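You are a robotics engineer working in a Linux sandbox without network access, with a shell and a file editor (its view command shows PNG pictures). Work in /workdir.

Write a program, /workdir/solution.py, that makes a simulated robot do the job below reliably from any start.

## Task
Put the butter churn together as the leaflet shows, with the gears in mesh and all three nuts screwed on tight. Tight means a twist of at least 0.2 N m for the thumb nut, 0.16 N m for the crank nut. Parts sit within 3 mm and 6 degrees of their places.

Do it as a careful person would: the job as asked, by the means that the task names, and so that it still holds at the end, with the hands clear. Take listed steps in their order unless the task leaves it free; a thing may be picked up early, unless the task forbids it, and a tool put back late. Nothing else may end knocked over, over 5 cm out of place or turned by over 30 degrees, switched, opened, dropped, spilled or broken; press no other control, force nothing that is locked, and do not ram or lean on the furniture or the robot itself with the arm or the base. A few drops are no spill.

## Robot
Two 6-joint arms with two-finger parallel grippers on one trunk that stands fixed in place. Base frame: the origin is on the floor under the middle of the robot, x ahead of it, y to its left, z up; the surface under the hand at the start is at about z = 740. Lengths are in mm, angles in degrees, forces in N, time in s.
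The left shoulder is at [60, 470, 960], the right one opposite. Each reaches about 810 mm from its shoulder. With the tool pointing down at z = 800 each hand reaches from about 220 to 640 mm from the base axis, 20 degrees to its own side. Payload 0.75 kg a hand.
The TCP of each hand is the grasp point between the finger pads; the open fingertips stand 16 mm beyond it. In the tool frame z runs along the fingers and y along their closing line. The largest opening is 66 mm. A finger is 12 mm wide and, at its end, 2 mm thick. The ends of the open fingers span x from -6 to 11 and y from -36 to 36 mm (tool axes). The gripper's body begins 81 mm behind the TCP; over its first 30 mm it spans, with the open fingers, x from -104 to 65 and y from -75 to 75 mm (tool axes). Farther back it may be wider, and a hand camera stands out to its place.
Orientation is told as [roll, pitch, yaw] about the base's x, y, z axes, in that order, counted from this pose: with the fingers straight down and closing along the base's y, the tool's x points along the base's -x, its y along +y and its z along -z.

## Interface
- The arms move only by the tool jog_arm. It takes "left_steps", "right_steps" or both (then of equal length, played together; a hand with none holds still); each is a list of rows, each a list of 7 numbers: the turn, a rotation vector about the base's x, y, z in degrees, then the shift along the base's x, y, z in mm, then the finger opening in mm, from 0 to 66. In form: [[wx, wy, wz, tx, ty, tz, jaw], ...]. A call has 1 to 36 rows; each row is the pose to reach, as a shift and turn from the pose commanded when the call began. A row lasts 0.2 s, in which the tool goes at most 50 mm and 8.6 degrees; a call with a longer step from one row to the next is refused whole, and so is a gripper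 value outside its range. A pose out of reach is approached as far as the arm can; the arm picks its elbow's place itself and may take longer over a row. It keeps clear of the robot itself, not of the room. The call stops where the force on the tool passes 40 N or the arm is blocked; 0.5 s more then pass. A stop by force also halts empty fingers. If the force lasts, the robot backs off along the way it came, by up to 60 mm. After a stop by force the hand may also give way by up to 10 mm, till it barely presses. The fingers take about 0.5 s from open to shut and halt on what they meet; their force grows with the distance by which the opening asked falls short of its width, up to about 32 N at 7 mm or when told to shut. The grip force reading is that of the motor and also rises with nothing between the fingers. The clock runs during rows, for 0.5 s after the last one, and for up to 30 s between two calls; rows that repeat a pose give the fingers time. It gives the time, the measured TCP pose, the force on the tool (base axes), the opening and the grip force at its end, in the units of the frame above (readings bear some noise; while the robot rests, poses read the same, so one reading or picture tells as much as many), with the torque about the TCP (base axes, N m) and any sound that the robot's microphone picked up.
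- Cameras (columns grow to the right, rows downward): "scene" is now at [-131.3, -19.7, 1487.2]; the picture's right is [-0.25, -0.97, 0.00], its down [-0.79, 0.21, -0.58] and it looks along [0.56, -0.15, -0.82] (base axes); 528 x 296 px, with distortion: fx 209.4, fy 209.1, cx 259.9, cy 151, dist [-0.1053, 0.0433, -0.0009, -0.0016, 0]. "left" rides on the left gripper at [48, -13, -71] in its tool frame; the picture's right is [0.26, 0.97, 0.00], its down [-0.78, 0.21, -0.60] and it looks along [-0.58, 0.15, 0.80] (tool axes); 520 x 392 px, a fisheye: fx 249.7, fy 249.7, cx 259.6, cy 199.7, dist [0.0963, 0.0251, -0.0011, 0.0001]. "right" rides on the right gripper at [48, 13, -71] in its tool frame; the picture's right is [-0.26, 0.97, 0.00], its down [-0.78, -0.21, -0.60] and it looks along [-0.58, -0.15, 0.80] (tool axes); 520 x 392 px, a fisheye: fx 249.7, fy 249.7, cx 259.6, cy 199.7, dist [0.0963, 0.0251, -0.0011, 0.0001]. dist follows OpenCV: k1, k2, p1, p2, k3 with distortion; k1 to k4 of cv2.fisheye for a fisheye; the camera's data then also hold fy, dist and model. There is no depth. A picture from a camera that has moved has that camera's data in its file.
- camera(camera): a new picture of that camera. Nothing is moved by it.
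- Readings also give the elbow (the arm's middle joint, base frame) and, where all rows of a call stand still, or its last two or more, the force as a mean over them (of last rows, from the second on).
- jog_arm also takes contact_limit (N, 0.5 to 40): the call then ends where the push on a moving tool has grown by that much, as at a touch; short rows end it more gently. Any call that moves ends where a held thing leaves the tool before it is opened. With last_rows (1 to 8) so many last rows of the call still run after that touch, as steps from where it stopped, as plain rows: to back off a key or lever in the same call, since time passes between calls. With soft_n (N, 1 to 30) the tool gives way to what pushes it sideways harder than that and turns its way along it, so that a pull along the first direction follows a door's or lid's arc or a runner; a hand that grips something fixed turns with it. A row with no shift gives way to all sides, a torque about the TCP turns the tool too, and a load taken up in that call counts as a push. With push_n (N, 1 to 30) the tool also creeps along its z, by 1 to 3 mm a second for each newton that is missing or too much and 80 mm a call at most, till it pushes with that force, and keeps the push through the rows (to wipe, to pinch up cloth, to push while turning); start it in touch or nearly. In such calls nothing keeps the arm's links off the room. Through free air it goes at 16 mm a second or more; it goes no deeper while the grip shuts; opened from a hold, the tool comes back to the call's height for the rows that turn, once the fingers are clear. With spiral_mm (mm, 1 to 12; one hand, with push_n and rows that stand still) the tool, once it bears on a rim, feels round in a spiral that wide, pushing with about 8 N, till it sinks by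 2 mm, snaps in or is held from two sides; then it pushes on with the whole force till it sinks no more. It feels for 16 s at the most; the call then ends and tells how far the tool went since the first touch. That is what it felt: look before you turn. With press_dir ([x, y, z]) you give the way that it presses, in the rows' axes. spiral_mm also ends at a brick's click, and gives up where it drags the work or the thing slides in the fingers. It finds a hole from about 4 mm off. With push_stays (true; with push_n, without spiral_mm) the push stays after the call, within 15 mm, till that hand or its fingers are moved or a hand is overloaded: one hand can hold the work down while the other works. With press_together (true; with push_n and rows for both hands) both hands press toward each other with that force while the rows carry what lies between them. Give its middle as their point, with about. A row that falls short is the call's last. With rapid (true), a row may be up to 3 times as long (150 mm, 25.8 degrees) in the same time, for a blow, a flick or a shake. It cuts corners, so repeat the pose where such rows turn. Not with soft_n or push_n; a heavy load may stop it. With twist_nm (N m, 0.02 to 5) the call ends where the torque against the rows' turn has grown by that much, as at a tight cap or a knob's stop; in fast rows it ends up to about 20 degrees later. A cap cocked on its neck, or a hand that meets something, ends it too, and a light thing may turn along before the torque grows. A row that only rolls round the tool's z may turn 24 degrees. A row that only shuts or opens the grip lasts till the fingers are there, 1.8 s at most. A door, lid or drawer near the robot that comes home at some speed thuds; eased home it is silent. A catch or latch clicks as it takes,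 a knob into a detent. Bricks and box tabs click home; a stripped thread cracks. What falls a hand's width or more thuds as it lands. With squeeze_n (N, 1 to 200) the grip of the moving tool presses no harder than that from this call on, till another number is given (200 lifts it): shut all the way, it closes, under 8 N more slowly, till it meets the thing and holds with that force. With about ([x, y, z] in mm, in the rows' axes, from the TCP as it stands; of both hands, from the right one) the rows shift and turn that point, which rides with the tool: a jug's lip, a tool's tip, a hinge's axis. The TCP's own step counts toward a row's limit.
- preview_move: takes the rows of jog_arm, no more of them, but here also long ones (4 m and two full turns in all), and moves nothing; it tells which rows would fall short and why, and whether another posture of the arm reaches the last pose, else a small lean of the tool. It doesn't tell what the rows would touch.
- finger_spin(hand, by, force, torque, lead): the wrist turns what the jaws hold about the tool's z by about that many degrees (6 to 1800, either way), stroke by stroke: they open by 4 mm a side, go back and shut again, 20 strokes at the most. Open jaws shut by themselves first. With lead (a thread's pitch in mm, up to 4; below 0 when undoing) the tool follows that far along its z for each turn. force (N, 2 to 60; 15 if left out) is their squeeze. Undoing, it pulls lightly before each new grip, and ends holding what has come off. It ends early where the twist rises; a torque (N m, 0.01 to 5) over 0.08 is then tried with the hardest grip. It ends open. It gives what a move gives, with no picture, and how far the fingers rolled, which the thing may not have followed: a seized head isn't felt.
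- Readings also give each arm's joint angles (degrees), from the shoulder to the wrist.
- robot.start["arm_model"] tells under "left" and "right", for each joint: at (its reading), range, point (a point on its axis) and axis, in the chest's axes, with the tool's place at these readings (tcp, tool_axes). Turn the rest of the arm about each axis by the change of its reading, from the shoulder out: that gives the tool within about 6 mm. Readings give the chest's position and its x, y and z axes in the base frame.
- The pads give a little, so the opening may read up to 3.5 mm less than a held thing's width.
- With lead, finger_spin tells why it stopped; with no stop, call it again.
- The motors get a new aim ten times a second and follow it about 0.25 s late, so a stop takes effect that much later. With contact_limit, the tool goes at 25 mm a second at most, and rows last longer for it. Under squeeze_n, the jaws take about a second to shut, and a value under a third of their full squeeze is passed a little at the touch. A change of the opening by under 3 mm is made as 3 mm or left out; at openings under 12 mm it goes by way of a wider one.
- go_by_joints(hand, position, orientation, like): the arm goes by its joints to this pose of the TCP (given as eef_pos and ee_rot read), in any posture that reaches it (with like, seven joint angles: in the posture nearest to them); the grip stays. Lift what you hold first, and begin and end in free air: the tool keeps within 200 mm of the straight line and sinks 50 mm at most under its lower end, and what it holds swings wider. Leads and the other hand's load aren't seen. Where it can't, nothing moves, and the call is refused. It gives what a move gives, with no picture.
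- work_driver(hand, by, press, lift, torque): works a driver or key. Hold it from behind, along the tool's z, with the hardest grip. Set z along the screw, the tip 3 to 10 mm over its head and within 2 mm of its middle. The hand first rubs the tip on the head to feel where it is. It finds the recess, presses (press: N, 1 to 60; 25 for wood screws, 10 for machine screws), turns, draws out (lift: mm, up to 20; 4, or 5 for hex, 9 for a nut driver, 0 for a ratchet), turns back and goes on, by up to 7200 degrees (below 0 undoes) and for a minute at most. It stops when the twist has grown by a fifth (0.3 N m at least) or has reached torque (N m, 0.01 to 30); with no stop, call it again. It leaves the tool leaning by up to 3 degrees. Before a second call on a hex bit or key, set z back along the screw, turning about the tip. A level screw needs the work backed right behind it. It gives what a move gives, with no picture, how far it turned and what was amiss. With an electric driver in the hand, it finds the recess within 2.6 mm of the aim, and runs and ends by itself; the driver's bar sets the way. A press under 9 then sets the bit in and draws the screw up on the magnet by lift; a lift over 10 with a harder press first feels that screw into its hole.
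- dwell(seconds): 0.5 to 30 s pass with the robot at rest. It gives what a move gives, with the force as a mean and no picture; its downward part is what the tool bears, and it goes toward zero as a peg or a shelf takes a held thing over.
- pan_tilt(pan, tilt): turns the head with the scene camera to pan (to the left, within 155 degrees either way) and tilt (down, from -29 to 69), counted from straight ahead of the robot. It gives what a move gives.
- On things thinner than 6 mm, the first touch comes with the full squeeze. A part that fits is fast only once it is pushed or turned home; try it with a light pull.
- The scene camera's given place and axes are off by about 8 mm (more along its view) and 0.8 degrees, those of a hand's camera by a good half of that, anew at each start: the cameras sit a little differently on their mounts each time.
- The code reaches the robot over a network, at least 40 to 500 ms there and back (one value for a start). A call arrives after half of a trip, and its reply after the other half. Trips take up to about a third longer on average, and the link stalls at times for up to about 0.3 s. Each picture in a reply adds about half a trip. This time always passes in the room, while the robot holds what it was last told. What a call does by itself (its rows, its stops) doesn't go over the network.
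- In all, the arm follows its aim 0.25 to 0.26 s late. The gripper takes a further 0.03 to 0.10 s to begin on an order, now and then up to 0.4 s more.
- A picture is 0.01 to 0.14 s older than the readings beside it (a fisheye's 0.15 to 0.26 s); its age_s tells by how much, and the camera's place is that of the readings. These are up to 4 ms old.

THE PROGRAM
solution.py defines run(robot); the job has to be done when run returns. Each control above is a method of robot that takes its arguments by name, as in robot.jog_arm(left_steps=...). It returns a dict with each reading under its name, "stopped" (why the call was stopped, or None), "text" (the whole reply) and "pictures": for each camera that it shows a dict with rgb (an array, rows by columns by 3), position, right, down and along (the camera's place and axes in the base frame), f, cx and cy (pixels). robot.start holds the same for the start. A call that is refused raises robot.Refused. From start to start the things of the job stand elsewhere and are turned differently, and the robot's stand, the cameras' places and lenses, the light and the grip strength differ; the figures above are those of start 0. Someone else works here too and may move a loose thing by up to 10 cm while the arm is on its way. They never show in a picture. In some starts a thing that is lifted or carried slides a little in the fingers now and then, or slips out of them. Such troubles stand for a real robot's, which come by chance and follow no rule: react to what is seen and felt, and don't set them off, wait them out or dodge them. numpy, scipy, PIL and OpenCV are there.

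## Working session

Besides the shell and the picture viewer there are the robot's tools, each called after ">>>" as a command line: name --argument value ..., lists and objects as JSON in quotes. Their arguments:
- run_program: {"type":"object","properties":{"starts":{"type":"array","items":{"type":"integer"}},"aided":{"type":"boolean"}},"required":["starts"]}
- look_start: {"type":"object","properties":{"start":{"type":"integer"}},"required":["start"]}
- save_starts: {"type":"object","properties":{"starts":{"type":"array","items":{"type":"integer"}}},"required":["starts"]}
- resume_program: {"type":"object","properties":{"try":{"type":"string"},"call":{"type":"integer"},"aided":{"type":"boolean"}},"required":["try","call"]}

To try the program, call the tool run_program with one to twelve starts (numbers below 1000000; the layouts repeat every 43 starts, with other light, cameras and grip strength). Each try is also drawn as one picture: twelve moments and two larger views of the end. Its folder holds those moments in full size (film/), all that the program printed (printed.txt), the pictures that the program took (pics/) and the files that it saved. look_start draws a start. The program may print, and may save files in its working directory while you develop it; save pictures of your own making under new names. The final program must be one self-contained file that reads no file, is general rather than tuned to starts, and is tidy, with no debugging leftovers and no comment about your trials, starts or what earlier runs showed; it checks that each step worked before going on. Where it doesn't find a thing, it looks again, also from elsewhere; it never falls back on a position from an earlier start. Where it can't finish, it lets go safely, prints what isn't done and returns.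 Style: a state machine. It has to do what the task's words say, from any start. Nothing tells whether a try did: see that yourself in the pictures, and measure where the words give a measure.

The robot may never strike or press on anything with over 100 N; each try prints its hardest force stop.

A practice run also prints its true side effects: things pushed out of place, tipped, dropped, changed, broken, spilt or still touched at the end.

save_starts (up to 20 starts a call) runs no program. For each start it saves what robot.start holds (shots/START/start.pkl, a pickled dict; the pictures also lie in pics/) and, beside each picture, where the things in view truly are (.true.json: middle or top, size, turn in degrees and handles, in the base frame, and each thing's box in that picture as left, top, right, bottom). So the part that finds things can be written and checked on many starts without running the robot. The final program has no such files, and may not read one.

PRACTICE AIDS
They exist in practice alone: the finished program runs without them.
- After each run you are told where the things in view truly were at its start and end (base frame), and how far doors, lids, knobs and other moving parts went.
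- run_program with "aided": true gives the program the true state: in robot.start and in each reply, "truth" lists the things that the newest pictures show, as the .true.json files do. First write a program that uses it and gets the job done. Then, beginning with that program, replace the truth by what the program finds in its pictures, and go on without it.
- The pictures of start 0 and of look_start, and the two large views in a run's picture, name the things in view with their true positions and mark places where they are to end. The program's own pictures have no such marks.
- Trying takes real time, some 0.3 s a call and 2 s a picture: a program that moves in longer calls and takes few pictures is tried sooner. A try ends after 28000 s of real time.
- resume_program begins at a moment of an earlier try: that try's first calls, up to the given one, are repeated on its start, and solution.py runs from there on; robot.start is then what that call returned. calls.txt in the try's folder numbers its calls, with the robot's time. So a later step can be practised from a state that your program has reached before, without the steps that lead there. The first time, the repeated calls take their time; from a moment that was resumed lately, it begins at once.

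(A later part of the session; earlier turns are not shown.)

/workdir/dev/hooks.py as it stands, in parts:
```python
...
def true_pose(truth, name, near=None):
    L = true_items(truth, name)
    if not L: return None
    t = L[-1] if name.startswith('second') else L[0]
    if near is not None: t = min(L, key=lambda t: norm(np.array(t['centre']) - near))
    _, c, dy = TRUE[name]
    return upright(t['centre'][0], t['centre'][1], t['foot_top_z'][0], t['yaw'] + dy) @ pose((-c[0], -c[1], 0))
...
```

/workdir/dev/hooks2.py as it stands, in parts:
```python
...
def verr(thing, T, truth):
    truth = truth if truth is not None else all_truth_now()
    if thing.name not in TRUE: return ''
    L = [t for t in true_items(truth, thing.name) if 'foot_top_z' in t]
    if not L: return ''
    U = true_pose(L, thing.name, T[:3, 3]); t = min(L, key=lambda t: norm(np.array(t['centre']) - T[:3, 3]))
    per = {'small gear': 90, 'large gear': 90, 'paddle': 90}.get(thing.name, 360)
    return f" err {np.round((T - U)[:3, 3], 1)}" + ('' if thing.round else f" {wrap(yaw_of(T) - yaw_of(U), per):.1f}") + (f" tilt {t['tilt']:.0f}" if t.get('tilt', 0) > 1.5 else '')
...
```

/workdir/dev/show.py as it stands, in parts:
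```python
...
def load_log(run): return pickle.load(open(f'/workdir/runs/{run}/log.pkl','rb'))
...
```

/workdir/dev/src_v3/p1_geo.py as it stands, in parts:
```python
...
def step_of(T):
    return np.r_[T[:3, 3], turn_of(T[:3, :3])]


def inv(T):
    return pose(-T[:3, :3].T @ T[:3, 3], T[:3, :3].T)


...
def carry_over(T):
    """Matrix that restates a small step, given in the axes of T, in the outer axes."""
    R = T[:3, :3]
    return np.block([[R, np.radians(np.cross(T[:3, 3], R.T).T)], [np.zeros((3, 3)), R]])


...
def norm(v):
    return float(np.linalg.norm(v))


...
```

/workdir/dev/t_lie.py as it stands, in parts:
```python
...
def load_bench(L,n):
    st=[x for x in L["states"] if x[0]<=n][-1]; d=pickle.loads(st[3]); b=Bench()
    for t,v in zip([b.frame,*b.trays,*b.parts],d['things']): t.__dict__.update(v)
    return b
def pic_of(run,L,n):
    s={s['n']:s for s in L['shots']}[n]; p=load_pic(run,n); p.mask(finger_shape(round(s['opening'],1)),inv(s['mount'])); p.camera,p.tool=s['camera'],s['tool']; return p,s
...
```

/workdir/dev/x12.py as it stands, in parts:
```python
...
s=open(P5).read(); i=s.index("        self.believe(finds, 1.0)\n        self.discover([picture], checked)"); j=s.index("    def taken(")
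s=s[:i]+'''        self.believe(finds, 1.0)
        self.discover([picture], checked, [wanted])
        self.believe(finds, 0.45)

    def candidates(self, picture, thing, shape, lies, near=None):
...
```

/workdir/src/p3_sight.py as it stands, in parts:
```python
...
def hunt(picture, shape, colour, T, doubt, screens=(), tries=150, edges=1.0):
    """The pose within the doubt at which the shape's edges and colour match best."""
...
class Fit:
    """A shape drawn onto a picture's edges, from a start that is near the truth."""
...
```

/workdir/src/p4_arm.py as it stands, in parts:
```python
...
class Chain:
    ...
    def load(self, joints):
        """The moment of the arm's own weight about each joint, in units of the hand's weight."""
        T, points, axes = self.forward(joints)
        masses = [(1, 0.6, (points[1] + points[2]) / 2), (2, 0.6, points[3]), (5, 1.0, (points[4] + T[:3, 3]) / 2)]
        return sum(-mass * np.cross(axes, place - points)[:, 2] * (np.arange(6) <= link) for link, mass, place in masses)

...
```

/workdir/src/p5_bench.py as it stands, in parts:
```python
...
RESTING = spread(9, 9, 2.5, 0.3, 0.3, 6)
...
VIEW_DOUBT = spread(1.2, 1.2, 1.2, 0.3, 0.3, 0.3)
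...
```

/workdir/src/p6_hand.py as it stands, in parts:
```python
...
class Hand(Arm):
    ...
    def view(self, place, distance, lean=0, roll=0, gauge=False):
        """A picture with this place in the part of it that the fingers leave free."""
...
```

View /workdir/pics/m.png

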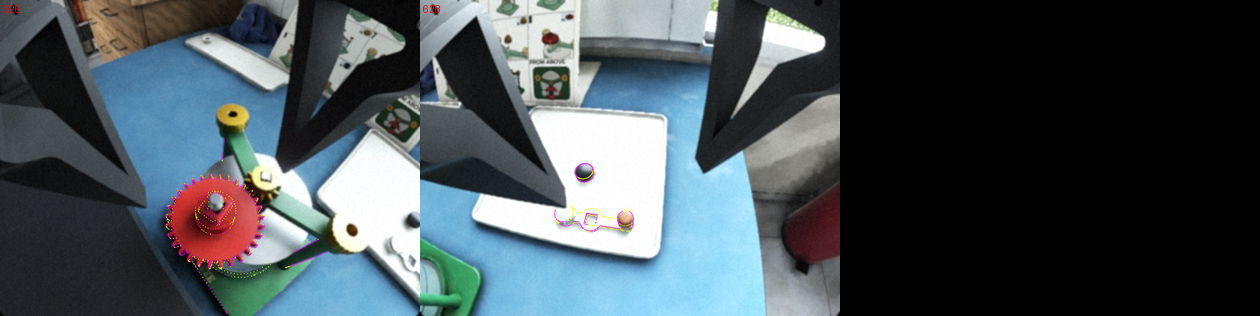

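```bash
cd /workdir/dev; python3 show.py 034_start47 3 480 628z 630z 630zr; cp ../pics/m.png ../pics/m2.png; python3 show.py 034_start46 2 520 348 352; cp ../pics/m.png ../pics/m3.png; sed -n 1,60p ../src/p4_arm.py >/dev/null; grep -n 'discover' ../runs/034_start46/out.txt | head -3 | cut -c1-900
```

```text
13:43 discover tray - | tray [588 376 740] | jar [596 252 746] err [4.9 0.7 0. ] | paddle [544 531 746] err [ 1.3 -2.   0. ] -0.9 | lid [591 383 746] err [ 2.2 -1.3  0. ] | bridge [ 590 -130  740] err [ 2.2  0.4 -6. ] 0.7 | first thumb nut [ 553 -238  740] err [ 1.7  1.8 -6. ] | second thumb nut [ 510 -312  740] err [ 0.4 -1.5  0. ] | small gear [539 -52 740] err [ 0.9  9.7 -6. ] -0.3 | large gear [457 -79 740] err [ 0.9 -0.6 -6. ] 0.5 | crank [ 435 -206  740] err [ 2.  -1.3 -6. ] 0.9 | crank nut [ 495 -253  740] err [ 3.  -1.2 -6. ]
256:399 discover second thumb nut -
275:424 discover second thumb nut -
```

View /workdir/pics/m2.png

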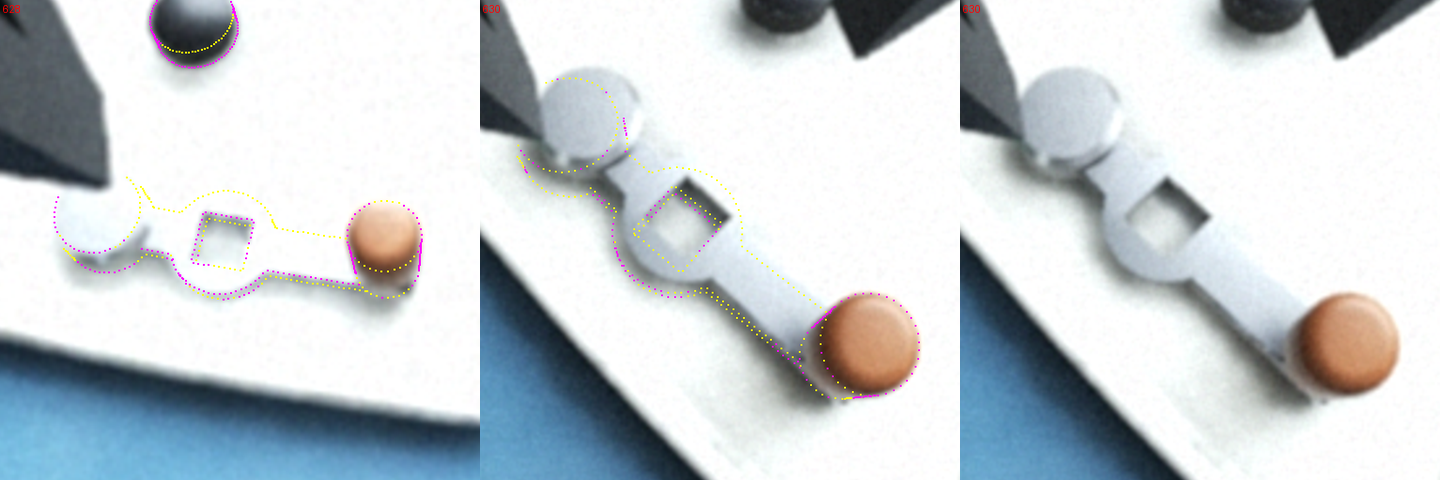

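View /workdir/pics/m3.png

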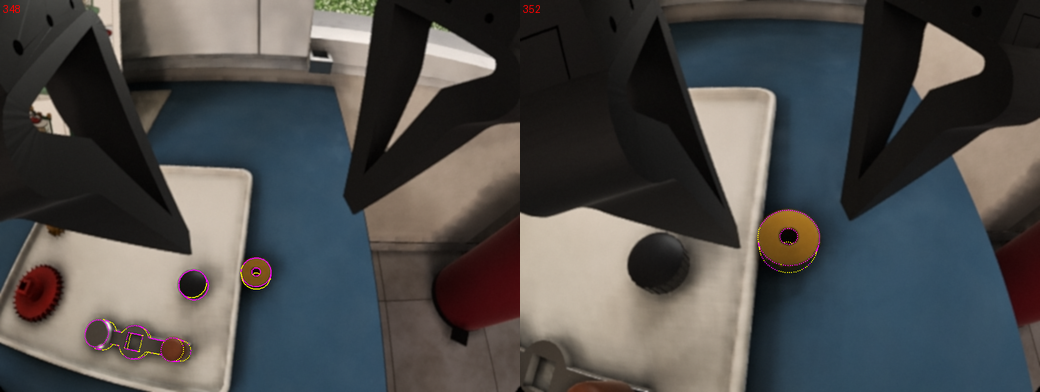

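```bash
cd /workdir; cat src/p4_arm.py | sed -n 60,300p
```

```text
            joints = np.array([self.sense * heading, 30, 80, 0, 60, self.sense * wrap(heading - yaw_of(goal @ pose(axes=DOWN)))])
        for _ in range(30):
            T, J = self.slopes(joints)
            error = np.r_[goal[:3, 3] - T[:3, 3], turn_of(goal[:3, :3] @ T[:3, :3].T)]
            if np.abs(error).max() < 2e-3:
                break
            step = np.linalg.solve(J.T @ J + 1e-5 * np.eye(6), J.T @ error)
            joints = joints + step / max(1, np.abs(step).max() / 20)
        return joints


class Arm:
    """One arm with its camera. Poses are true ones: the readings put right by the calibration."""

    def __init__(self, robot, side):
        self.robot, self.side, start = robot, side, robot.start
        self.chain = Chain(start['arm_model'][side], np.array(start['chest position']))
        self.errors = np.zeros(8)
        self.take(start)
        self.aimed, self.sure, self.trail, self.jaw = self.joints, False, np.zeros(6), OPEN
        self.told_mount = inv(self.chain.forward(self.joints)[0]) @ Picture(start['pictures'][side]).told
        self.mount, self.mounts, self.cargo = self.told_mount, [], None

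    def take(self, reply):
        self.reply = reply
        read = {name: reply[f'{self.side}_{name}'] for name in ('eef_pos', 'ee_rot', 'joint angles', 'opening', 'ft_force')}
        axes = Rotation.from_euler('xyz', read['ee_rot'], degrees=True).as_matrix() @ DOWN
        self.joints = self.chain.inverse(pose(read['eef_pos'], axes), np.array(read['joint angles'])[JOINTS])
        self.opening, self.force = read['opening'], np.array(read['ft_force'])
        self.twist = float(axes[:, 2] @ reply[self.side + '_ft_torque'])

    def bent(self, joints, errors=None):
        """The links' true angles at these readings: each has an offset, and two give under the arm's weight."""
        errors = self.errors if errors is None else errors
        return joints + errors[:6] + np.r_[0, errors[6:], 0, 0, 0] * (self.chain.load(joints) - (0, 800, 350, 0, 0, 0)) / 1000

    @property
    def pose(self):
        return self.chain.forward(self.bent(self.joints))[0]

    def joints_for(self, goal, near=None):
        angles = self.chain.inverse(goal, None if near is None else near + self.errors[:6])
        return 2 * angles - self.errors[:6] - self.bent(angles - self.errors[:6])

    def stretch(self, goal):
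        return norm(self.chain.wrist(goal) - self.chain.shoulder)

    def axes(self, place, lean=0.0, roll=0.0):
        """Fingers down and leaning away from the shoulder; without roll the camera is on the shoulder's side."""
        heading = bearing(np.asarray(place) - self.chain.shoulder)
        return turn((0, 0, heading)) @ turn((0, -lean, 0)) @ turn((0, 0, roll)) @ DOWN

    # -- motion

    @property
    def slack(self):
        """How far each joint's aim lies beyond the one that would just hold it."""
        return self.aimed - self.aim(self.joints, 0)

    def aim(self, joints, slack):
        """The angles to command, so that the soft joints come to rest at these readings."""
        return joints - DROOP * self.chain.load(joints) - self.trail + slack

    def rows_for(self, aims):
        origin = self.chain.forward(self.aimed)[0]
        poses = [self.chain.forward(aim)[0] for aim in aims]
        return [[*map(float, turn_of(T[:3, :3] @ origin[:3, :3].T)), *map(float, (T - origin)[:3, 3]), self.jaw] for T in poses]

    @staticmethod
    def taken_up(slack, change):
        """The slack that each joint needs to make its change; the shoulder may need more to lift the arm."""
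        way = np.sign(change)
        most = PLAY * np.where(way * (0, 1, 0, 0, 0, 0) < 0, 2.5, 1.35)
        return np.where(way == 0, slack, way * np.clip(way * slack, PLAY, most))

    @property
    def dropped(self):
        return self.cargo is not None and self.opening < 0.6 * self.cargo.grip.width

    def account(self, reply, aim):
        self.take(reply)
        if 'out of reach' in reply['text'] or 'would meet the robot' in reply['text']:
            reply['stopped'] = reply['stopped'] or 'out of reach'
        self.aimed = self.joints if reply['stopped'] else aim
        self.sure &= not reply['stopped']
        if self.dropped:
            raise Trouble(f'the {self.cargo.name} slipped out of the {self.side} hand')
        return reply

    def anchor(self):
        """In free air: commands a whole pose, so that the aim is known exactly."""
        aim = self.aim(self.joints, 0)
        T = self.chain.forward(aim)[0]
        angles = Rotation.from_matrix(T[:3, :3] @ DOWN).as_euler('xyz', degrees=True)
        self.sure = True
        self.account(self.robot.go_by_joints(hand=self.side, position=T[:3, 3].tolist(), orientation=angles.tolist()), aim)

    def way(self, goal):
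        """Poses along the straight way to a goal, turning the way round that the last joint allows."""
        start, end = self.pose, self.joints_for(goal)
        swing = goal[:3, :3] @ start[:3, :3].T
        expected = self.chain.sense * (end[0] - self.joints[0] - wrap(end[5]) + self.joints[5])
        yaw = expected + wrap(yaw_of(swing) - expected)
        tilt = turn_of(turn((0, 0, -yaw)) @ swing)
        count = int(max(norm((goal - start)[:3, 3]), 3 * abs(yaw), 3 * norm(tilt)) / 20) + 2
        return [pose(start[:3, 3] + share * (goal - start)[:3, 3], turn((0, 0, share * yaw)) @ turn(share * tilt) @ start[:3, :3])
                for share in np.linspace(0, 1, count)]

    def course(self, poses, places):
        """Joint readings and slacks at these fractional places along a list of poses."""
        path, slacks, joints, slack = [], [], self.joints, self.slack
        for place in places:
            k = min(int(place), len(poses) - 2)
            before, joints = joints, self.joints_for(between(poses[k], poses[k + 1], place - k), joints)
            way = np.sign(joints - before) * (np.abs(joints - before) > 0.05)
            slack = np.where(way == 0, slack, way * PLAY)
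            path.append(joints)
            slacks.append(slack)
        return np.array(path), np.array(slacks)

    def play(self, path, slacks, hold=1):
        aims = [self.aim(joints, slack) for joints, slack in zip(path, slacks)]
        reply = self.account(self.robot.jog_arm(**{self.side + '_steps': self.rows_for(aims + aims[-1:] * hold)}), aims[-1])
        if reply['stopped']:
            raise Trouble(f'the {self.side} arm was stopped: {reply["stopped"]}')

    def follow(self, poses, pace):
        """Goes along poses through free air, and learns how the joints trail their aims."""
        if max(map(self.stretch, poses[1:])) > max(REACH + 10, self.stretch(poses[0])):
            raise Trouble(f'the {self.side} hand cannot reach {np.round(poses[-1][:3, 3])}')
        steps = [step_of(inv(A) @ B) for A, B in zip(poses, poses[1:])]
        lengths = np.cumsum([0] + [max(norm(step[:3]), 5 * norm(step[3:]), 1e-3) for step in steps])
        legs = int(lengths[-1] / (27 * pace)) + 1
        for leg in range(legs):
            shares = (leg + eased(int(1.2 * lengths[-1] / legs / pace + 1.5))) / legs
            before = self.joints
            path, slacks = self.course(poses, np.interp(shares * lengths[-1], lengths, np.arange(len(poses))))
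            self.play(path, slacks, hold=2)
            slack, moved = self.slack, np.abs(self.joints - before) > 1.5
            self.trail += np.where(moved, 0.5 * (slacks[-1] - slack), np.clip(slack, -1.35 * PLAY, 1.35 * PLAY) - slack)

    def travel(self, goal, pace=25.0):
        self.follow(self.way(goal), pace)

    def slide(self, goal):
        """A short straight move while the tool may be touching something."""
        self.play(*self.course([self.pose, goal], eased(int(norm((goal - self.pose)[:3, 3]) / 5) + 2)))

    def miss(self, goal, point):
        T = self.pose
        return np.r_[apply(goal, point) - apply(T, point), turn_of(goal[:3, :3] @ T[:3, :3].T)]

    def settle(self, goal, point=(0, 0, 0), within=(0.8, 1.5, 1.2), tries=8):
        """Creeps to a pose till a point of the tool is within (sideways, up or down, degrees) of its place."""
        rested = np.zeros(6, bool)
        for attempt in range(tries):
            error = self.miss(goal, point)
            roll = error[3:] @ self.pose[:3, 2]
            within = np.multiply(within, 1.15 if attempt > 2 else 1)
            if norm(error[3:] - roll * self.pose[:3, 2]) > within[2] * (1 + (attempt > 1)) or norm(error[:2]) > 3 + within[0]:
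                change = self.joints_for(goal, self.joints) - self.joints
            elif abs(error[2]) > within[1] or norm(error[:2]) > within[0] or abs(roll) > within[2]:
                change = self.change_for(error[:3], point) + np.r_[np.zeros(5), roll * self.chain.sense]
                change *= (1, abs(error[2]) > within[1], 1, 1, 1, abs(roll) > within[2] / 2)
            else:
                return True
            moving = np.abs(change) > 0.1
            slack = np.where(moving, self.taken_up(self.slack, change), self.slack * rested)
            self.shift(change * moving, slack)
            rested = ~moving
        return False

    def shift(self, change, slack):
        """A small move of the joints, which ends with this slack."""
        count = int(np.abs(change + slack - self.slack).sum() / 4) + 1
        shares = np.arange(1, count + 1)[:, None] / count
        self.play(self.joints + shares * change, self.slack + shares * (slack - self.slack))

    def relax(self):
        """Stops pressing on whatever the hand touches."""
        self.shift(np.zeros(6), np.zeros(6))

    def change_for(self, shift, point):
        """Changes of the shoulder and wrist joints that shift a point of the tool."""
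        change = np.zeros(6)
        change[FINE] = np.linalg.solve(self.chain.slopes(self.bent(self.joints), point)[1][:3, FINE], shift)
        return change

    def dip(self, shift, point):
        """Lowers a point of the tool from the shoulder, steering it with the wrist."""
        change = self.change_for(shift, point)
        slack = self.taken_up(self.slack, change * (np.abs(change) > 0.1))
        shares = np.linspace(0, 1, 6)[1:, None] ** np.array([1, 1, 1, 0.01, 0.01, 1])
        self.play(self.joints + shares * change, self.slack + shares * (slack - self.slack))

    def peck(self, shift, point, roll=0.0, lift=3.4):
        """Lifts off from the shoulder, and comes down again with the aim shifted."""
        change = self.change_for(shift, point) + np.r_[np.zeros(5), roll]
        path = [self.joints + share * change - np.r_[0, height * lift, 0, 0, 0, 0]
                for share, height in zip((0, 0, 0.5) + (1,) * 7, (0.5, 1, 1, 1, 1, 0.8, 0.6, 0.4, 0.2, 0))]
        self.play(path, [self.slack] * len(path))

    def roll(self, angle, pace=20.0, axis=0.0, **options):
        """Turns the tool clockwise as seen from behind, about its own axis or one that lies so far along its x."""
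        T, count = self.chain.forward(self.aimed)[0], int(np.ceil(abs(angle) / pace))
        angles = np.linspace(0, angle, count + 1)[1:]
        poses = [T @ upright(axis, 0, 0, part) @ pose((-axis, 0, 0)) for part in angles]
        rows = [[*map(float, T[:3, 2] * part), *map(float, (U - T)[:3, 3]), self.jaw] for part, U in zip(angles, poses)]
        aim = self.chain.inverse(poses[-1], self.aimed + np.r_[np.zeros(5), angle * self.chain.sense])
        return self.account(self.robot.jog_arm(**{self.side + '_steps': rows + rows[-1:]}, **options), aim)

    def grip(self, opening):
        self.jaw = float(np.clip(opening, 0, OPEN))
        self.play([self.joints], [self.slack], hold=2)
        return self.opening

    # -- camera

    def snap(self, gauge=False):
        picture = Picture(self.robot.camera(camera=self.side)['pictures'][self.side])
        if gauge:
            self.gauge_mount(picture)
        picture.mask(finger_shape(round(self.opening, 1)), inv(self.mount))
        picture.joints, picture.tool = self.joints, self.pose
        picture.camera = picture.tool @ self.mount
        return picture

    def gauge_mount(self, picture):
        """Finds how the camera sits on the hand, from the outline of the fingers."""
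        fingers, told = finger_shape(round(self.opening, 1)), inv(self.told_mount)
        doubt = carry_over(self.told_mount) @ spread(3.5, 3.5, 5, 0.25, 0.25, 0.25) @ carry_over(self.told_mount).T
        start, _ = hunt(picture, fingers, dark, told, doubt, edges=0.3)
        fit = Fit(picture, fingers, start, told, doubt, contour=True)
        self.mounts.append((fit.support, step_of(told @ inv(fit.pose))))
        best = max(support for support, _ in self.mounts)
        self.mount = self.told_mount @ nudge(np.median([step for support, step in self.mounts if support > best - 0.1], axis=0))


ARM_DOUBT = spread(0.6, 0.6, 0.6, 0.15, 0.15, 0.15)
```

```bash
cd /workdir/dev; cat tr.py; cat t_lie.py | head -30; python3 - <<'E'
from lib import *
import pickle
L=pickle.load(open('/workdir/runs/034_start47/log.pkl','rb'))
for e in L['log']:
    if 446<=e['n']<=467:
        r=e['rep']; k=e['kw']; rows=k.get('right_steps')
        fr=[t for t in r.get('truth') or [] if t['name']=='churn frame']
        print(e['n'],e['name'],len(rows) if rows else '',np.round(rows[-1],1) if rows else '', 'pos',r.get('right_eef_pos'),'F',r.get('right_ft_force'),'o',r.get('right_opening'),'j5',r.get('right_joint angles',[0])[-1], fr[0]['centre'][:2] if fr else '')
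E
```

```text
# tr.py run from to name side : calls with the truth of one thing
import pickle,sys,numpy as np
L=pickle.load(open(f'/workdir/runs/{sys.argv[1]}/log.pkl','rb'))['log']; side=sys.argv[5] if len(sys.argv)>5 else 'right'
for e in L:
    if int(sys.argv[2])<=e['n']<=int(sys.argv[3]) and e['name']!='camera':
        r=e['rep']; rows=e['kw'].get(side+'_steps',[])
        print(e['n'],e['name'][:3],len(rows),np.round(rows[-1][3:]).astype(int) if rows else '',r[side+'_eef_pos'],r[side+'_opening'],[(t['centre'],t['tilt']) for t in r.get('truth') or [] if sys.argv[4] in t['name'] and 'tilt' in t],(r['stopped'] or '')[:16],[l[:60] for l in r['text'].split('\n') if 'sound' in l or 'thud' in l] or '')
from show import *
import time
exec(open('hooks.py').read())
def load_bench(L,n):
    st=[x for x in L["states"] if x[0]<=n][-1]; d=pickle.loads(st[3]); b=Bench()
    for t,v in zip([b.frame,*b.trays,*b.parts],d['things']): t.__dict__.update(v)
    return b
def pic_of(run,L,n):
    s={s['n']:s for s in L['shots']}[n]; p=load_pic(run,n); p.mask(finger_shape(round(s['opening'],1)),inv(s['mount'])); p.camera,p.tool=s['camera'],s['tool']; return p,s
if __name__=='__main__':
    run=sys.argv[1]; L=load_log(run); print([(x[0],x[1]) for x in L['states']][:12])
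    S=[x[0] for x in L['states']]; k=[i for i,x in enumerate(L['states']) if x[1]=='survey'][0]
    b=load_bench(L,S[k]); ns=[s['n'] for s in L['shots'] if S[k]<s['n']<=S[k+1]][:6]
    P=[pic_of(run,L,n)[0] for n in ns]; t=time.time()
    old=Bench.finds
    def f(self,p,th,fallen):
        r=list(old(self,p,th,fallen))
        if fallen or any(askew(x[2]) for x in r): print(ns[P.index(p)],th.name,fallen,[(round(x[0],2),brief(x[2])) for x in r])
        return r
    Bench.finds=f
    b.discover(P,[*b.trays,*b.parts]); print(time.time()-t)
    for x in b.parts: print(x.name, x.sure and brief(x.pose), x.sure and x.pose[:3,2])
    print([(t['centre'],t['tilt'],t['yaw']) for s in L['shots'] for t in true_items(s['truth'],'first thumb nut') if t['tilt']>5][:1])
446 jog_arm 20 [  -9.9    7.4 -303.4    0.     0.     0.     0. ] pos [322.2, 2.1, 902.5] F [4.9, 10.0, -0.2] o 26.4 j5 145.7 [290.0, -49.0]
447 jog_arm 2 [ 0.4 -0.3  0.1  1.5  0.2 -1.9  0. ] pos [322.3, 2.1, 902.5] F [6.6, 10.4, 0.4] o 26.4 j5 145.8 [290.0, -49.0]
448 jog_arm 3 [ 0.  0.  0.  0.  0.  0. 40.] pos [321.6, 2.3, 902.3] F [5.1, 9.2, 0.0] o 40.3 j5 145.8 [290.0, -49.0]
449 jog_arm 15 [  8.1  -9.5 303.5   0.    0.    0.   40. ] pos [292.7, 10.5, 899.3] F [-5.7, 1.9, 1.1] o 39.8 j5 -157.0 [289.0, -41.0]
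450 jog_arm 3 [-1.   0.   1.8  2.   0.9 -0.5 40. ] pos [320.9, 0.7, 904.5] F [-5.5, -8.9, -2.1] o 40.3 j5 -159.1 [289.0, -41.0]
451 jog_arm 3 [ 1.   0.4 -0.6 -3.9  1.1  2.6 40. ] pos [320.0, 3.8, 904.7] F [4.2, 7.3, -0.3] o 40.3 j5 -159.1 [289.0, -41.0]
452 jog_arm 3 [0. 0. 0. 0. 0. 0. 0.] pos [320.8, 2.5, 904.2] F [-1.5, -3.4, -0.2] o 26.4 j5 -159.1 [289.0, -40.0]
453 jog_arm 21 [ -11.     9.4 -304.7    0.     0.     0.     0. ] pos [323.9, 0.8, 903.3] F [-2.5, -6.6, -5.7] o 25.9 j5 145.8 [286.0, -39.0]
454 jog_arm 2 [-0.2 -0.1 -0.2  3.7 -3.3 -1.3  0. ] pos [324.0, 0.8, 903.3] F [4.2, 7.2, 1.1] o 25.9 j5 145.8 [286.0, -39.0]
455 jog_arm 3 [ 0.  0.  0.  0.  0.  0. 40.] pos [323.2, 0.6, 903.6] F [0.7, 2.7, -0.7] o 39.8 j5 145.8 [286.0, -39.0]
456 jog_arm 2 [ 0.9  1.  -0.1 -3.4  3.5  0.5 40. ] pos [320.5, 3.6, 903.3] F [4.6, 6.5, 1.1] o 39.8 j5 145.8 [286.0, -39.0]
457 jog_arm 15 [ 15.3 -13.3 303.1   0.    0.    0.   40. ] pos [324.9, 6.3, 903.2] F [1.5, 0.8, -4.6] o 40.3 j5 -157.3 [270.0, -45.0]
458 jog_arm 4 [-2.  -1.1 -1.1 -1.9  0.7 -3.8 40. ] pos [325.4, 4.7, 904.0] F [0.1, -1.9, -4.3] o 40.3 j5 -155.6 [270.0, -45.0]
459 jog_arm 2 [ 0.   0.1  0.7 -0.   0.6 -1.1 40. ] pos [325.4, 4.9, 903.8] F [-2.5, -5.2, -4.3] o 40.3 j5 -155.6 [270.0, -45.0]
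460 jog_arm 2 [ 0.1  0.2  0.1 -0.7  0.4  0.  40. ] pos [325.1, 5.6, 903.6] F [-1.2, -4.7, -4.1] o 40.3 j5 -155.8 [270.0, -45.0]
461 jog_arm 2 [-0.1 -0.2  0.   0.8 -0.4 -0.  40. ] pos [325.1, 5.7, 903.6] F [4.4, 3.9, -0.9] o 40.1 j5 -156.0 [270.0, -45.0]
462 jog_arm 2 [-0.7  0.4 -0.6 -1.5 -2.6 -3.9 40. ] pos [325.1, 5.6, 903.6] F [8.2, 12.6, 4.2] o 40.1 j5 -155.7 [270.0, -45.0]
463 jog_arm 2 [ 0.8 -0.4  0.4  0.3  0.6  8.1 40. ] pos [325.1, 5.4, 903.6] F [12.6, 19.8, 1.0] o 40.3 j5 -155.8 [270.0, -45.0]
464 jog_arm 2 [-0.1  0.   0.1  0.9  1.6 -3.2 40. ] pos [325.1, 5.5, 903.7] F [-0.8, -3.7, -3.9] o 40.3 j5 -155.8 [270.0, -45.0]
465 jog_arm 2 [-0.   0.  -0.   0.3  0.5 -1.1 40. ] pos [325.0, 5.6, 903.7] F [0.1, -3.7, -3.2] o 40.3 j5 -155.8 [270.0, -45.0]
466 jog_arm 3 [0. 0. 0. 0. 0. 0. 0.] pos [318.2, 4.9, 904.4] F [-4.4, -10.2, -0.5] o 0.0 j5 -156.2 [270.0, -45.0]
467 jog_arm   pos [318.2, 4.9, 904.4] F [-5.4, -8.8, -0.3] o 0.0 j5 -156.2 [270.0, -45.0]
```

```bash
cd /workdir/dev; python3 - <<'E'
from lib import *
import pickle,glob
L=pickle.load(open('/workdir/runs/034_start47/log.pkl','rb'))
for e in L['log']:
    if e['n'] in (433,434,441,442,448,449,450,456,457,458):
        r=e['rep']; print(e['n'],r['time_s'],r['right_joint angles'],r['right_ee_rot'],r['right_eef_pos'],[l[:150] for l in r['text'].split('\n') if not l.startswith(('left_','right_','chest','head','time','left j','right j'))])
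# all roll-backs
import collections
for f in sorted(glob.glob('/workdir/runs/03[14]_start*/log.pkl')):
    L=pickle.load(open(f,'rb'))['log']; out=[];ts=[]
    for a,e in zip(L,L[1:]):
        rows=e['kw'].get('right_steps')
        if rows and abs(rows[-1][2])>200 and np.abs(rows[-1][3:6]).max()<0.01 and 'right_eef_pos' in a['rep']:
            d=np.linalg.norm(np.array(e['rep']['right_eef_pos'])-a['rep']['right_eef_pos']); 
            if rows[-1][6]>0: out.append(f"{d:.0f}"); ts.append(e['rep']['time_s']-a['rep']['time_s'])
    print(f.split('/')[-2],' '.join(out), np.round(np.percentile(ts,[0,50,100]),1) if ts else '')
E
```

```text
433 912.1 [60.2, 41.9, 0.0, 55.7, 2.7, 83.1, 145.8] [-2.7, 0.8, -86.0] [319.7, 2.9, 904.0] []
434 916.3 [60.2, 41.9, 0.0, 55.9, 2.9, 82.8, -157.6] [-2.4, -1.7, -142.5] [319.4, 3.6, 904.1] []
441 933.0 [60.3, 42.6, 0.0, 54.2, 2.1, 84.5, 145.8] [-2.4, 0.1, -85.8] [321.5, 2.9, 905.9] []
442 937.1 [60.3, 42.5, 0.0, 54.5, 2.1, 84.6, -157.7] [-1.3, -2.4, -142.3] [320.5, 1.3, 904.4] []
448 950.7 [60.2, 42.3, 0.0, 55.3, 2.3, 83.4, 145.8] [-2.5, 0.4, -85.9] [321.6, 2.3, 902.3] []
449 954.9 [62.9, 42.1, 0.0, 56.3, 3.4, 84.0, -157.0] [-2.2, -3.6, -140.5] [292.7, 10.5, 899.3] []
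450 956.6 [60.3, 42.8, 0.0, 54.1, 1.9, 85.2, -159.1] [-1.0, -2.6, -140.8] [320.9, 0.7, 904.5] []
456 971.9 [59.9, 42.6, 0.0, 54.6, 3.6, 84.0, 145.8] [-3.6, 1.0, -86.4] [320.5, 3.6, 903.3] []
457 976.1 [59.6, 42.6, 0.0, 54.7, 3.7, 82.6, -157.3] [-3.4, -1.4, -143.6] [324.9, 6.3, 903.2] []
458 978.0 [60.2, 42.8, 0.0, 54.0, 1.7, 83.6, -155.6] [-1.4, -1.2, -144.5] [325.4, 4.7, 904.0] []
031_start13 2 1 1 2 1 2 1 [2.9 3.7 3.7]
031_start14 3 0 1 0 2 0 1 2 1 1 2 1 1 4 2 3 1 3 3 [3.  3.7 3.8]
031_start15 1 1 1 1 1 0 1 3 1 1 2 0 1 2 3 1 2 2 2 [2.9 3.7 3.9]
031_start16 1 1 1 0 1 1 0 2 0 2 1 1 1 [3.2 3.8 3.9]
031_start17 1 1 1 1 1 1 1 1 2 2 4 2 1 1 2 1 1 1 1 [3.3 3.8 3.9]
031_start18 0 1 1 1 1 0 6 1 3 4 3 3 1 1 2 2 0 1 [2.8 3.6 3.7]
031_start19 2 1 1 1 1 1 0 2 [3.1 3.7 3.7]
031_start43 1 0 1 1 1 1 1 3 1 1 1 2 2 2 1 1 2 1 2 [2.8 3.6 3.8]
031_start44 1 1 1 1 1 1 1 1 1 0 1 1 1 2 1 0 1 1 1 [2.9 3.7 3.8]
031_start46 1 0 0 1 1 1 1 [3.1 3.7 3.9]
031_start49 1 1 1 2 1 1 1 5 2 2 3 3 2 2 1 2 0 0 0 [2.9 3.7 3.8]
031_start53 2 2 1 2 2 1 1 1 3 3 3 2 4 2 0 1 1 1 1 [2.8 3.6 3.8]
034_start13 1 1 1 1 1 1 1 3 1 1 1 1 1 0 1 0 1 1 1 1 [2.7 3.7 4. ]
034_start16 2 1 1 1 1 1 1 3 1 3 2 2 1 1 1 1 0 0 [3.8 3.8 4.1]
034_start19 2 3 1 0 1 1 1 1 1 1 2 0 4 1 0 1 1 2 1 [2.7 3.7 4. ]
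034_start46 1 1 1 0 1 1 0 [2.8 3.7 3.8]
034_start47 2 0 1 1 1 1 4 1 2 30 5 4 [3.8 4.  4.2]
034_start48 2 1 1 1 1 1 1 1 2 2 1 2 1 2 1 2 1 1 1 [2.6 3.6 4. ]
034_start51  
034_start55 1 0 1 0 2 1 1 1 3 2 4 0 1 2 1 1 1 1 1 1 [2.9 4.  4.3]
034_start7 3 1 1 1 1 1 1 1 2 2 1 1 1 0 0 1 1 1 1 0 [2.8 3.9 4.2]
```

```bash
cd /workdir/dev; python3 - <<'E'
from lib import *
import pickle,glob
L=pickle.load(open('/workdir/runs/034_start47/log.pkl','rb'))
for e in L['log']:
    if 420<=e['n']<=466 and e['name']=='jog_arm':
        r=e['rep']; rows=e['kw']['right_steps']
        T=r.get('truth') or []
        print(e['n'],f"{rows[-1][2]:.0f}",r['right_eef_pos'],r['right_opening'],[(t['centre'],t.get('yaw'),t.get('tilt')) for t in T if t['name'] in('churn frame',) or t['name']=='thumb nut' and t['centre'][1]>-60],r['right_ft_force'])
E
```

```text
420 0 [321.8, 4.7, 909.2] 26.4 [([290.0, -49.0, 814.0], -98.0, 0), ([320.0, 12.0, 895.0], 49.0, 0)] [-6.4, -8.9, 3.6]
422 -268 [322.6, 4.2, 907.5] 26.2 [([290.0, -49.0, 814.0], -98.0, 0), ([320.0, 12.0, 895.0], 143.0, 0)] [-1.3, -1.0, 4.5]
424 0 [322.6, 4.1, 907.5] 26.2 [([290.0, -49.0, 814.0], -98.0, 0), ([320.0, 12.0, 895.0], 143.0, 0)] [1.0, -1.3, -2.2]
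425 0 [321.8, 4.0, 907.8] 40.3 [([290.0, -49.0, 814.0], -98.0, 0), ([320.0, 12.0, 895.0], 143.0, 0)] [0.1, 0.4, -0.8]
426 315 [320.7, 2.3, 904.4] 40.3 [([290.0, -49.0, 814.0], -98.0, 0), ([320.0, 12.0, 895.0], 143.0, 0)] [-4.3, -6.2, -3.0]
427 -0 [319.2, 1.9, 905.0] 40.3 [([290.0, -49.0, 814.0], -98.0, 0), ([320.0, 12.0, 895.0], 143.0, 0)] [9.0, 14.2, 0.7]
428 -0 [320.4, 3.8, 907.3] 40.3 [([290.0, -49.0, 814.0], -98.0, 0), ([320.0, 12.0, 895.0], 143.0, 0)] [9.2, 14.6, 0.3]
429 0 [320.6, 3.1, 907.4] 26.9 [([290.0, -49.0, 814.0], -98.0, 0), ([320.0, 12.0, 895.0], 144.0, 0)] [5.8, 7.9, -0.2]
430 -303 [322.4, 2.3, 906.7] 26.9 [([290.0, -49.0, 814.0], -98.0, 0), ([320.0, 12.0, 894.0], -160.0, 0)] [5.7, 7.7, -0.2]
431 0 [322.4, 2.3, 906.6] 26.9 [([290.0, -49.0, 814.0], -98.0, 0), ([320.0, 12.0, 893.0], -160.0, 0)] [8.0, 12.9, 2.9]
432 0 [321.1, 0.6, 906.8] 39.8 [([290.0, -49.0, 814.0], -98.0, 0), ([320.0, 12.0, 894.0], -160.0, 0)] [1.4, 2.2, -0.3]
433 -0 [319.7, 2.9, 904.0] 39.8 [([290.0, -49.0, 814.0], -98.0, 0), ([320.0, 12.0, 894.0], -160.0, 0)] [6.1, 11.1, 0.5]
434 303 [319.4, 3.6, 904.1] 39.8 [([290.0, -49.0, 814.0], -98.0, 0), ([320.0, 12.0, 894.0], -160.0, 0)] [5.0, 11.2, 0.1]
435 -0 [320.1, 2.7, 909.2] 39.8 [([290.0, -49.0, 814.0], -98.0, 0), ([320.0, 12.0, 894.0], -160.0, 0)] [-5.5, -11.9, -1.7]
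436 -0 [320.6, 3.5, 908.5] 39.8 [([290.0, -49.0, 814.0], -98.0, 0), ([320.0, 12.0, 894.0], -160.0, 0)] [-0.5, -1.7, 2.1]
437 0 [320.7, 3.7, 907.8] 39.8 [([290.0, -49.0, 814.0], -98.0, 0), ([320.0, 12.0, 894.0], -160.0, 0)] [1.2, 3.2, 2.4]
438 0 [320.8, 3.4, 907.6] 26.9 [([290.0, -49.0, 814.0], -98.0, 0), ([320.0, 12.0, 893.0], -160.0, 0)] [-5.3, -10.2, 0.0]
439 -303 [322.2, 2.8, 906.3] 26.6 [([290.0, -49.0, 814.0], -98.0, 0), ([320.0, 12.0, 892.0], -105.0, 0)] [2.7, 5.0, 6.8]
440 0 [322.2, 2.8, 906.2] 26.6 [([290.0, -49.0, 814.0], -98.0, 0), ([320.0, 12.0, 892.0], -105.0, 0)] [5.5, 9.4, 0.6]
441 0 [321.5, 2.9, 905.9] 39.6 [([290.0, -49.0, 814.0], -98.0, 0), ([320.0, 12.0, 892.0], -105.0, 0)] [6.4, 9.0, 1.5]
442 304 [320.5, 1.3, 904.4] 39.6 [([290.0, -49.0, 814.0], -98.0, 0), ([320.0, 12.0, 892.0], -105.0, 0)] [-3.7, -6.8, -2.9]
443 -1 [319.3, 4.4, 904.8] 39.6 [([290.0, -49.0, 814.0], -98.0, 0), ([320.0, 12.0, 892.0], -105.0, 0)] [1.3, 4.2, 0.0]
444 0 [319.7, 3.1, 904.1] 39.6 [([290.0, -49.0, 814.0], -98.0, 0), ([320.0, 12.0, 892.0], -105.0, 0)] [6.3, 9.3, 1.0]
445 0 [319.7, 2.6, 903.1] 26.4 [([290.0, -49.0, 814.0], -98.0, 0), ([320.0, 12.0, 892.0], -105.0, 0)] [5.7, 9.8, 0.4]
446 -303 [322.2, 2.1, 902.5] 26.4 [([290.0, -49.0, 814.0], -97.0, 0), ([320.0, 12.0, 891.0], -53.0, 0)] [4.9, 10.0, -0.2]
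447 0 [322.3, 2.1, 902.5] 26.4 [([290.0, -49.0, 814.0], -97.0, 0), ([320.0, 12.0, 891.0], -53.0, 0)] [6.6, 10.4, 0.4]
448 0 [321.6, 2.3, 902.3] 40.3 [([290.0, -49.0, 814.0], -97.0, 0), ([320.0, 12.0, 891.0], -53.0, 0)] [5.1, 9.2, 0.0]
449 303 [292.7, 10.5, 899.3] 39.8 [([289.0, -41.0, 814.0], -104.0, 0), ([326.0, 16.0, 891.0], -63.0, 0)] [-5.7, 1.9, 1.1]
450 2 [320.9, 0.7, 904.5] 40.3 [([289.0, -41.0, 814.0], -104.0, 0), ([326.0, 16.0, 892.0], -3.0, 0)] [-5.5, -8.9, -2.1]
451 -1 [320.0, 3.8, 904.7] 40.3 [([289.0, -41.0, 814.0], -104.0, 0), ([326.0, 16.0, 892.0], -3.0, 0)] [4.2, 7.3, -0.3]
452 0 [320.8, 2.5, 904.2] 26.4 [([289.0, -40.0, 814.0], -104.0, 0), ([326.0, 16.0, 892.0], -3.0, 0)] [-1.5, -3.4, -0.2]
453 -305 [323.9, 0.8, 903.3] 25.9 [([286.0, -39.0, 814.0], -102.0, 0), ([321.0, 19.0, 891.0], 58.0, 0)] [-2.5, -6.6, -5.7]
454 -0 [324.0, 0.8, 903.3] 25.9 [([286.0, -39.0, 814.0], -102.0, 0), ([321.0, 19.0, 891.0], 58.0, 0)] [4.2, 7.2, 1.1]
455 0 [323.2, 0.6, 903.6] 39.8 [([286.0, -39.0, 814.0], -102.0, 0), ([321.0, 19.0, 891.0], 57.0, 0)] [0.7, 2.7, -0.7]
456 -0 [320.5, 3.6, 903.3] 39.8 [([286.0, -39.0, 814.0], -102.0, 0), ([321.0, 19.0, 891.0], 57.0, 0)] [4.6, 6.5, 1.1]
457 303 [324.9, 6.3, 903.2] 40.3 [([270.0, -45.0, 815.0], -93.0, 0), ([295.0, 17.0, 891.0], 110.0, 0)] [1.5, 0.8, -4.6]
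458 -1 [325.4, 4.7, 904.0] 40.3 [([270.0, -45.0, 815.0], -93.0, 0), ([295.0, 17.0, 891.0], 105.0, 0)] [0.1, -1.9, -4.3]
459 1 [325.4, 4.9, 903.8] 40.3 [([270.0, -45.0, 815.0], -93.0, 0), ([295.0, 17.0, 891.0], 105.0, 0)] [-2.5, -5.2, -4.3]
460 0 [325.1, 5.6, 903.6] 40.3 [([270.0, -45.0, 814.0], -93.0, 0), ([295.0, 18.0, 891.0], 105.0, 0)] [-1.2, -4.7, -4.1]
461 0 [325.1, 5.7, 903.6] 40.1 [([270.0, -45.0, 814.0], -93.0, 0), ([295.0, 18.0, 891.0], 105.0, 0)] [4.4, 3.9, -0.9]
462 -1 [325.1, 5.6, 903.6] 40.1 [([270.0, -45.0, 814.0], -93.0, 0), ([295.0, 18.0, 891.0], 105.0, 0)] [8.2, 12.6, 4.2]
463 0 [325.1, 5.4, 903.6] 40.3 [([270.0, -45.0, 814.0], -93.0, 0), ([295.0, 18.0, 891.0], 105.0, 0)] [12.6, 19.8, 1.0]
464 0 [325.1, 5.5, 903.7] 40.3 [([270.0, -45.0, 814.0], -93.0, 0), ([295.0, 18.0, 891.0], 105.0, 0)] [-0.8, -3.7, -3.9]
465 -0 [325.0, 5.6, 903.7] 40.3 [([270.0, -45.0, 814.0], -93.0, 0), ([295.0, 18.0, 891.0], 105.0, 0)] [0.1, -3.7, -3.2]
466 0 [318.2, 4.9, 904.4] 0.0 [([270.0, -45.0, 814.0], -93.0, 0), ([295.0, 18.0, 891.0], 77.0, 0)] [-4.4, -10.2, -0.5]
```

```bash
cd /workdir/dev; cat > t_cr.py <<'E'
from t_lie import *
run='034_start47'; L=load_log(run)
for n in (630,640,650):
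    b=load_bench(L,n); p,s=pic_of(run,L,n); c=b.named['crank']; view=inv(p.camera)
    exp=[e for nm,e,f in s['fits'] if nm=='crank'][0]
    lever=carry_over(inv(view@exp)); prior=(view@exp, RESTING+lever@VIEW_DOUBT@lever.T)
    U=true_pose(s['truth'],'crank')
    for name,start in (('hunt',hunt(p,c.shape,c.colour,*prior)[0]),('hunt600',hunt(p,c.shape,c.colour,*prior,tries=600)[0]),('exp',prior[0])):
        f=Fit(p,c.shape,start,*prior); T=p.camera@f.pose
        print(n,name,np.round(step_of(inv(exp)@p.camera@start),1),'->',np.round(step_of(inv(exp)@T),1),round(f.support,2),round(f.merit,1),verr(c,T,s['truth']))
E
python3 t_cr.py; cd ../runs; for f in 03[14]_start*/out.txt; do sed -n '/find crank t/,/put_on crank t/p' $f | grep 'see crank[* ] *0' | head -4 | awk '{printf "%s ", $4}'; echo $f; done | grep '/.*/.*/'
```

```text
0.67/384/1.54 0.71/341/1.58 0.66/341/1.50 0.78/258/1.61 031_start14/out.txt
0.79/382/1.67 0.66/349/1.47 0.58/332/1.36 0.73/261/1.50 031_start15/out.txt
0.74/391/1.67 0.76/379/1.71 0.71/373/1.56 0.73/298/1.60 031_start17/out.txt
0.75/377/1.48 0.75/383/1.58 0.70/382/1.50 0.70/310/1.57 031_start18/out.txt
0.72/382/1.52 0.63/347/1.48 0.60/341/1.41 0.77/258/1.61 031_start43/out.txt
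0.65/370/1.40 0.69/311/1.56 0.67/310/1.46 0.69/277/1.48 031_start44/out.txt
0.75/379/1.58 0.64/362/1.38 0.10/337/0.00 0.19/373/0.00 031_start49/out.txt
0.66/381/1.47 0.74/333/1.48 0.66/333/1.30 0.72/256/1.48 031_start53/out.txt
0.72/380/1.61 0.66/371/1.68 0.60/373/1.49 0.72/282/1.50 034_start13/out.txt
0.65/363/1.42 0.69/360/1.53 0.62/351/1.45 0.67/297/1.49 034_start16/out.txt
0.75/374/1.52 0.75/389/1.58 0.73/382/1.53 0.73/291/1.56 034_start19/out.txt
0.52/365/1.11 0.42/364/0.00 0.52/364/1.10 0.42/354/0.00 034_start47/out.txt
0.56/361/1.27 0.64/355/1.47 0.56/356/1.35 0.64/290/1.47 034_start48/out.txt
0.75/385/1.67 0.70/383/1.57 0.65/379/1.46 0.71/292/1.51 034_start55/out.txt
0.66/372/1.45 0.65/375/1.42 0.63/359/1.44 0.63/285/1.54 034_start7/out.txtTraceback (most recent call last):
  File "/workdir/dev/t_cr.py", line 10, in <module>
    print(n,name,np.round(step_of(inv(exp)@p.camera@start),1),'->',np.round(step_of(inv(exp)@T),1),round(f.support,2),round(f.merit,1),verr(c,T,s['truth']))
                                                                                                                                       ^^^^
NameError: name 'verr' is not defined
```

```bash
cd /workdir/dev; sed -i 's/,verr(c,T,s\[.truth.\]))/,round(wrap(yaw_of(T)-yaw_of(U)),1))/' t_cr.py; python3 t_cr.py
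```

```text
630 hunt [-0.5 -3.8 -4.1  0.2  0.1  6.3] -> [-1.  -3.5 -1.1  0.  -0.2  4.1] 0.42 26.7 5.1
630 hunt600 [-0.5 -3.8 -3.9  0.3  0.1  6.2] -> [-0.9 -3.5 -1.1  0.  -0.2  4.1] 0.44 27.0 5.1
630 exp [ 0. -0. -0.  0.  0.  0.] -> [-1.   0.1 -1.5  0.2 -0.1 -0.1] 0.55 34.5 0.9
640 hunt [-0.9 -3.8 -3.9  0.   0.1  6.4] -> [-1.2 -3.3 -1.   0.1 -0.2  4.2] 0.42 26.3 5.3
640 hunt600 [-1.  -3.7 -3.5  0.2  0.1  6.2] -> [-1.2 -3.2 -1.1  0.1 -0.2  4.3] 0.43 26.7 5.3
640 exp [ 0.  0. -0.  0.  0.  0.] -> [-1.3  0.5 -1.6  0.1 -0.2 -0.2] 0.53 34.2 0.9
650 hunt [-0.9 -3.9 -3.1  0.2  0.2  6.5] -> [-1.2 -3.  -0.8  0.1 -0.2  3.8] 0.43 26.9 4.9
650 hunt600 [-1.  -3.7 -3.3  0.3  0.2  6.4] -> [-1.2 -3.  -0.8  0.1 -0.2  3.8] 0.42 27.0 4.9
650 exp [-0. -0.  0.  0.  0.  0.] -> [-1.2  0.4 -1.7  0.1 -0.2 -0.1] 0.56 34.4 1.0
```

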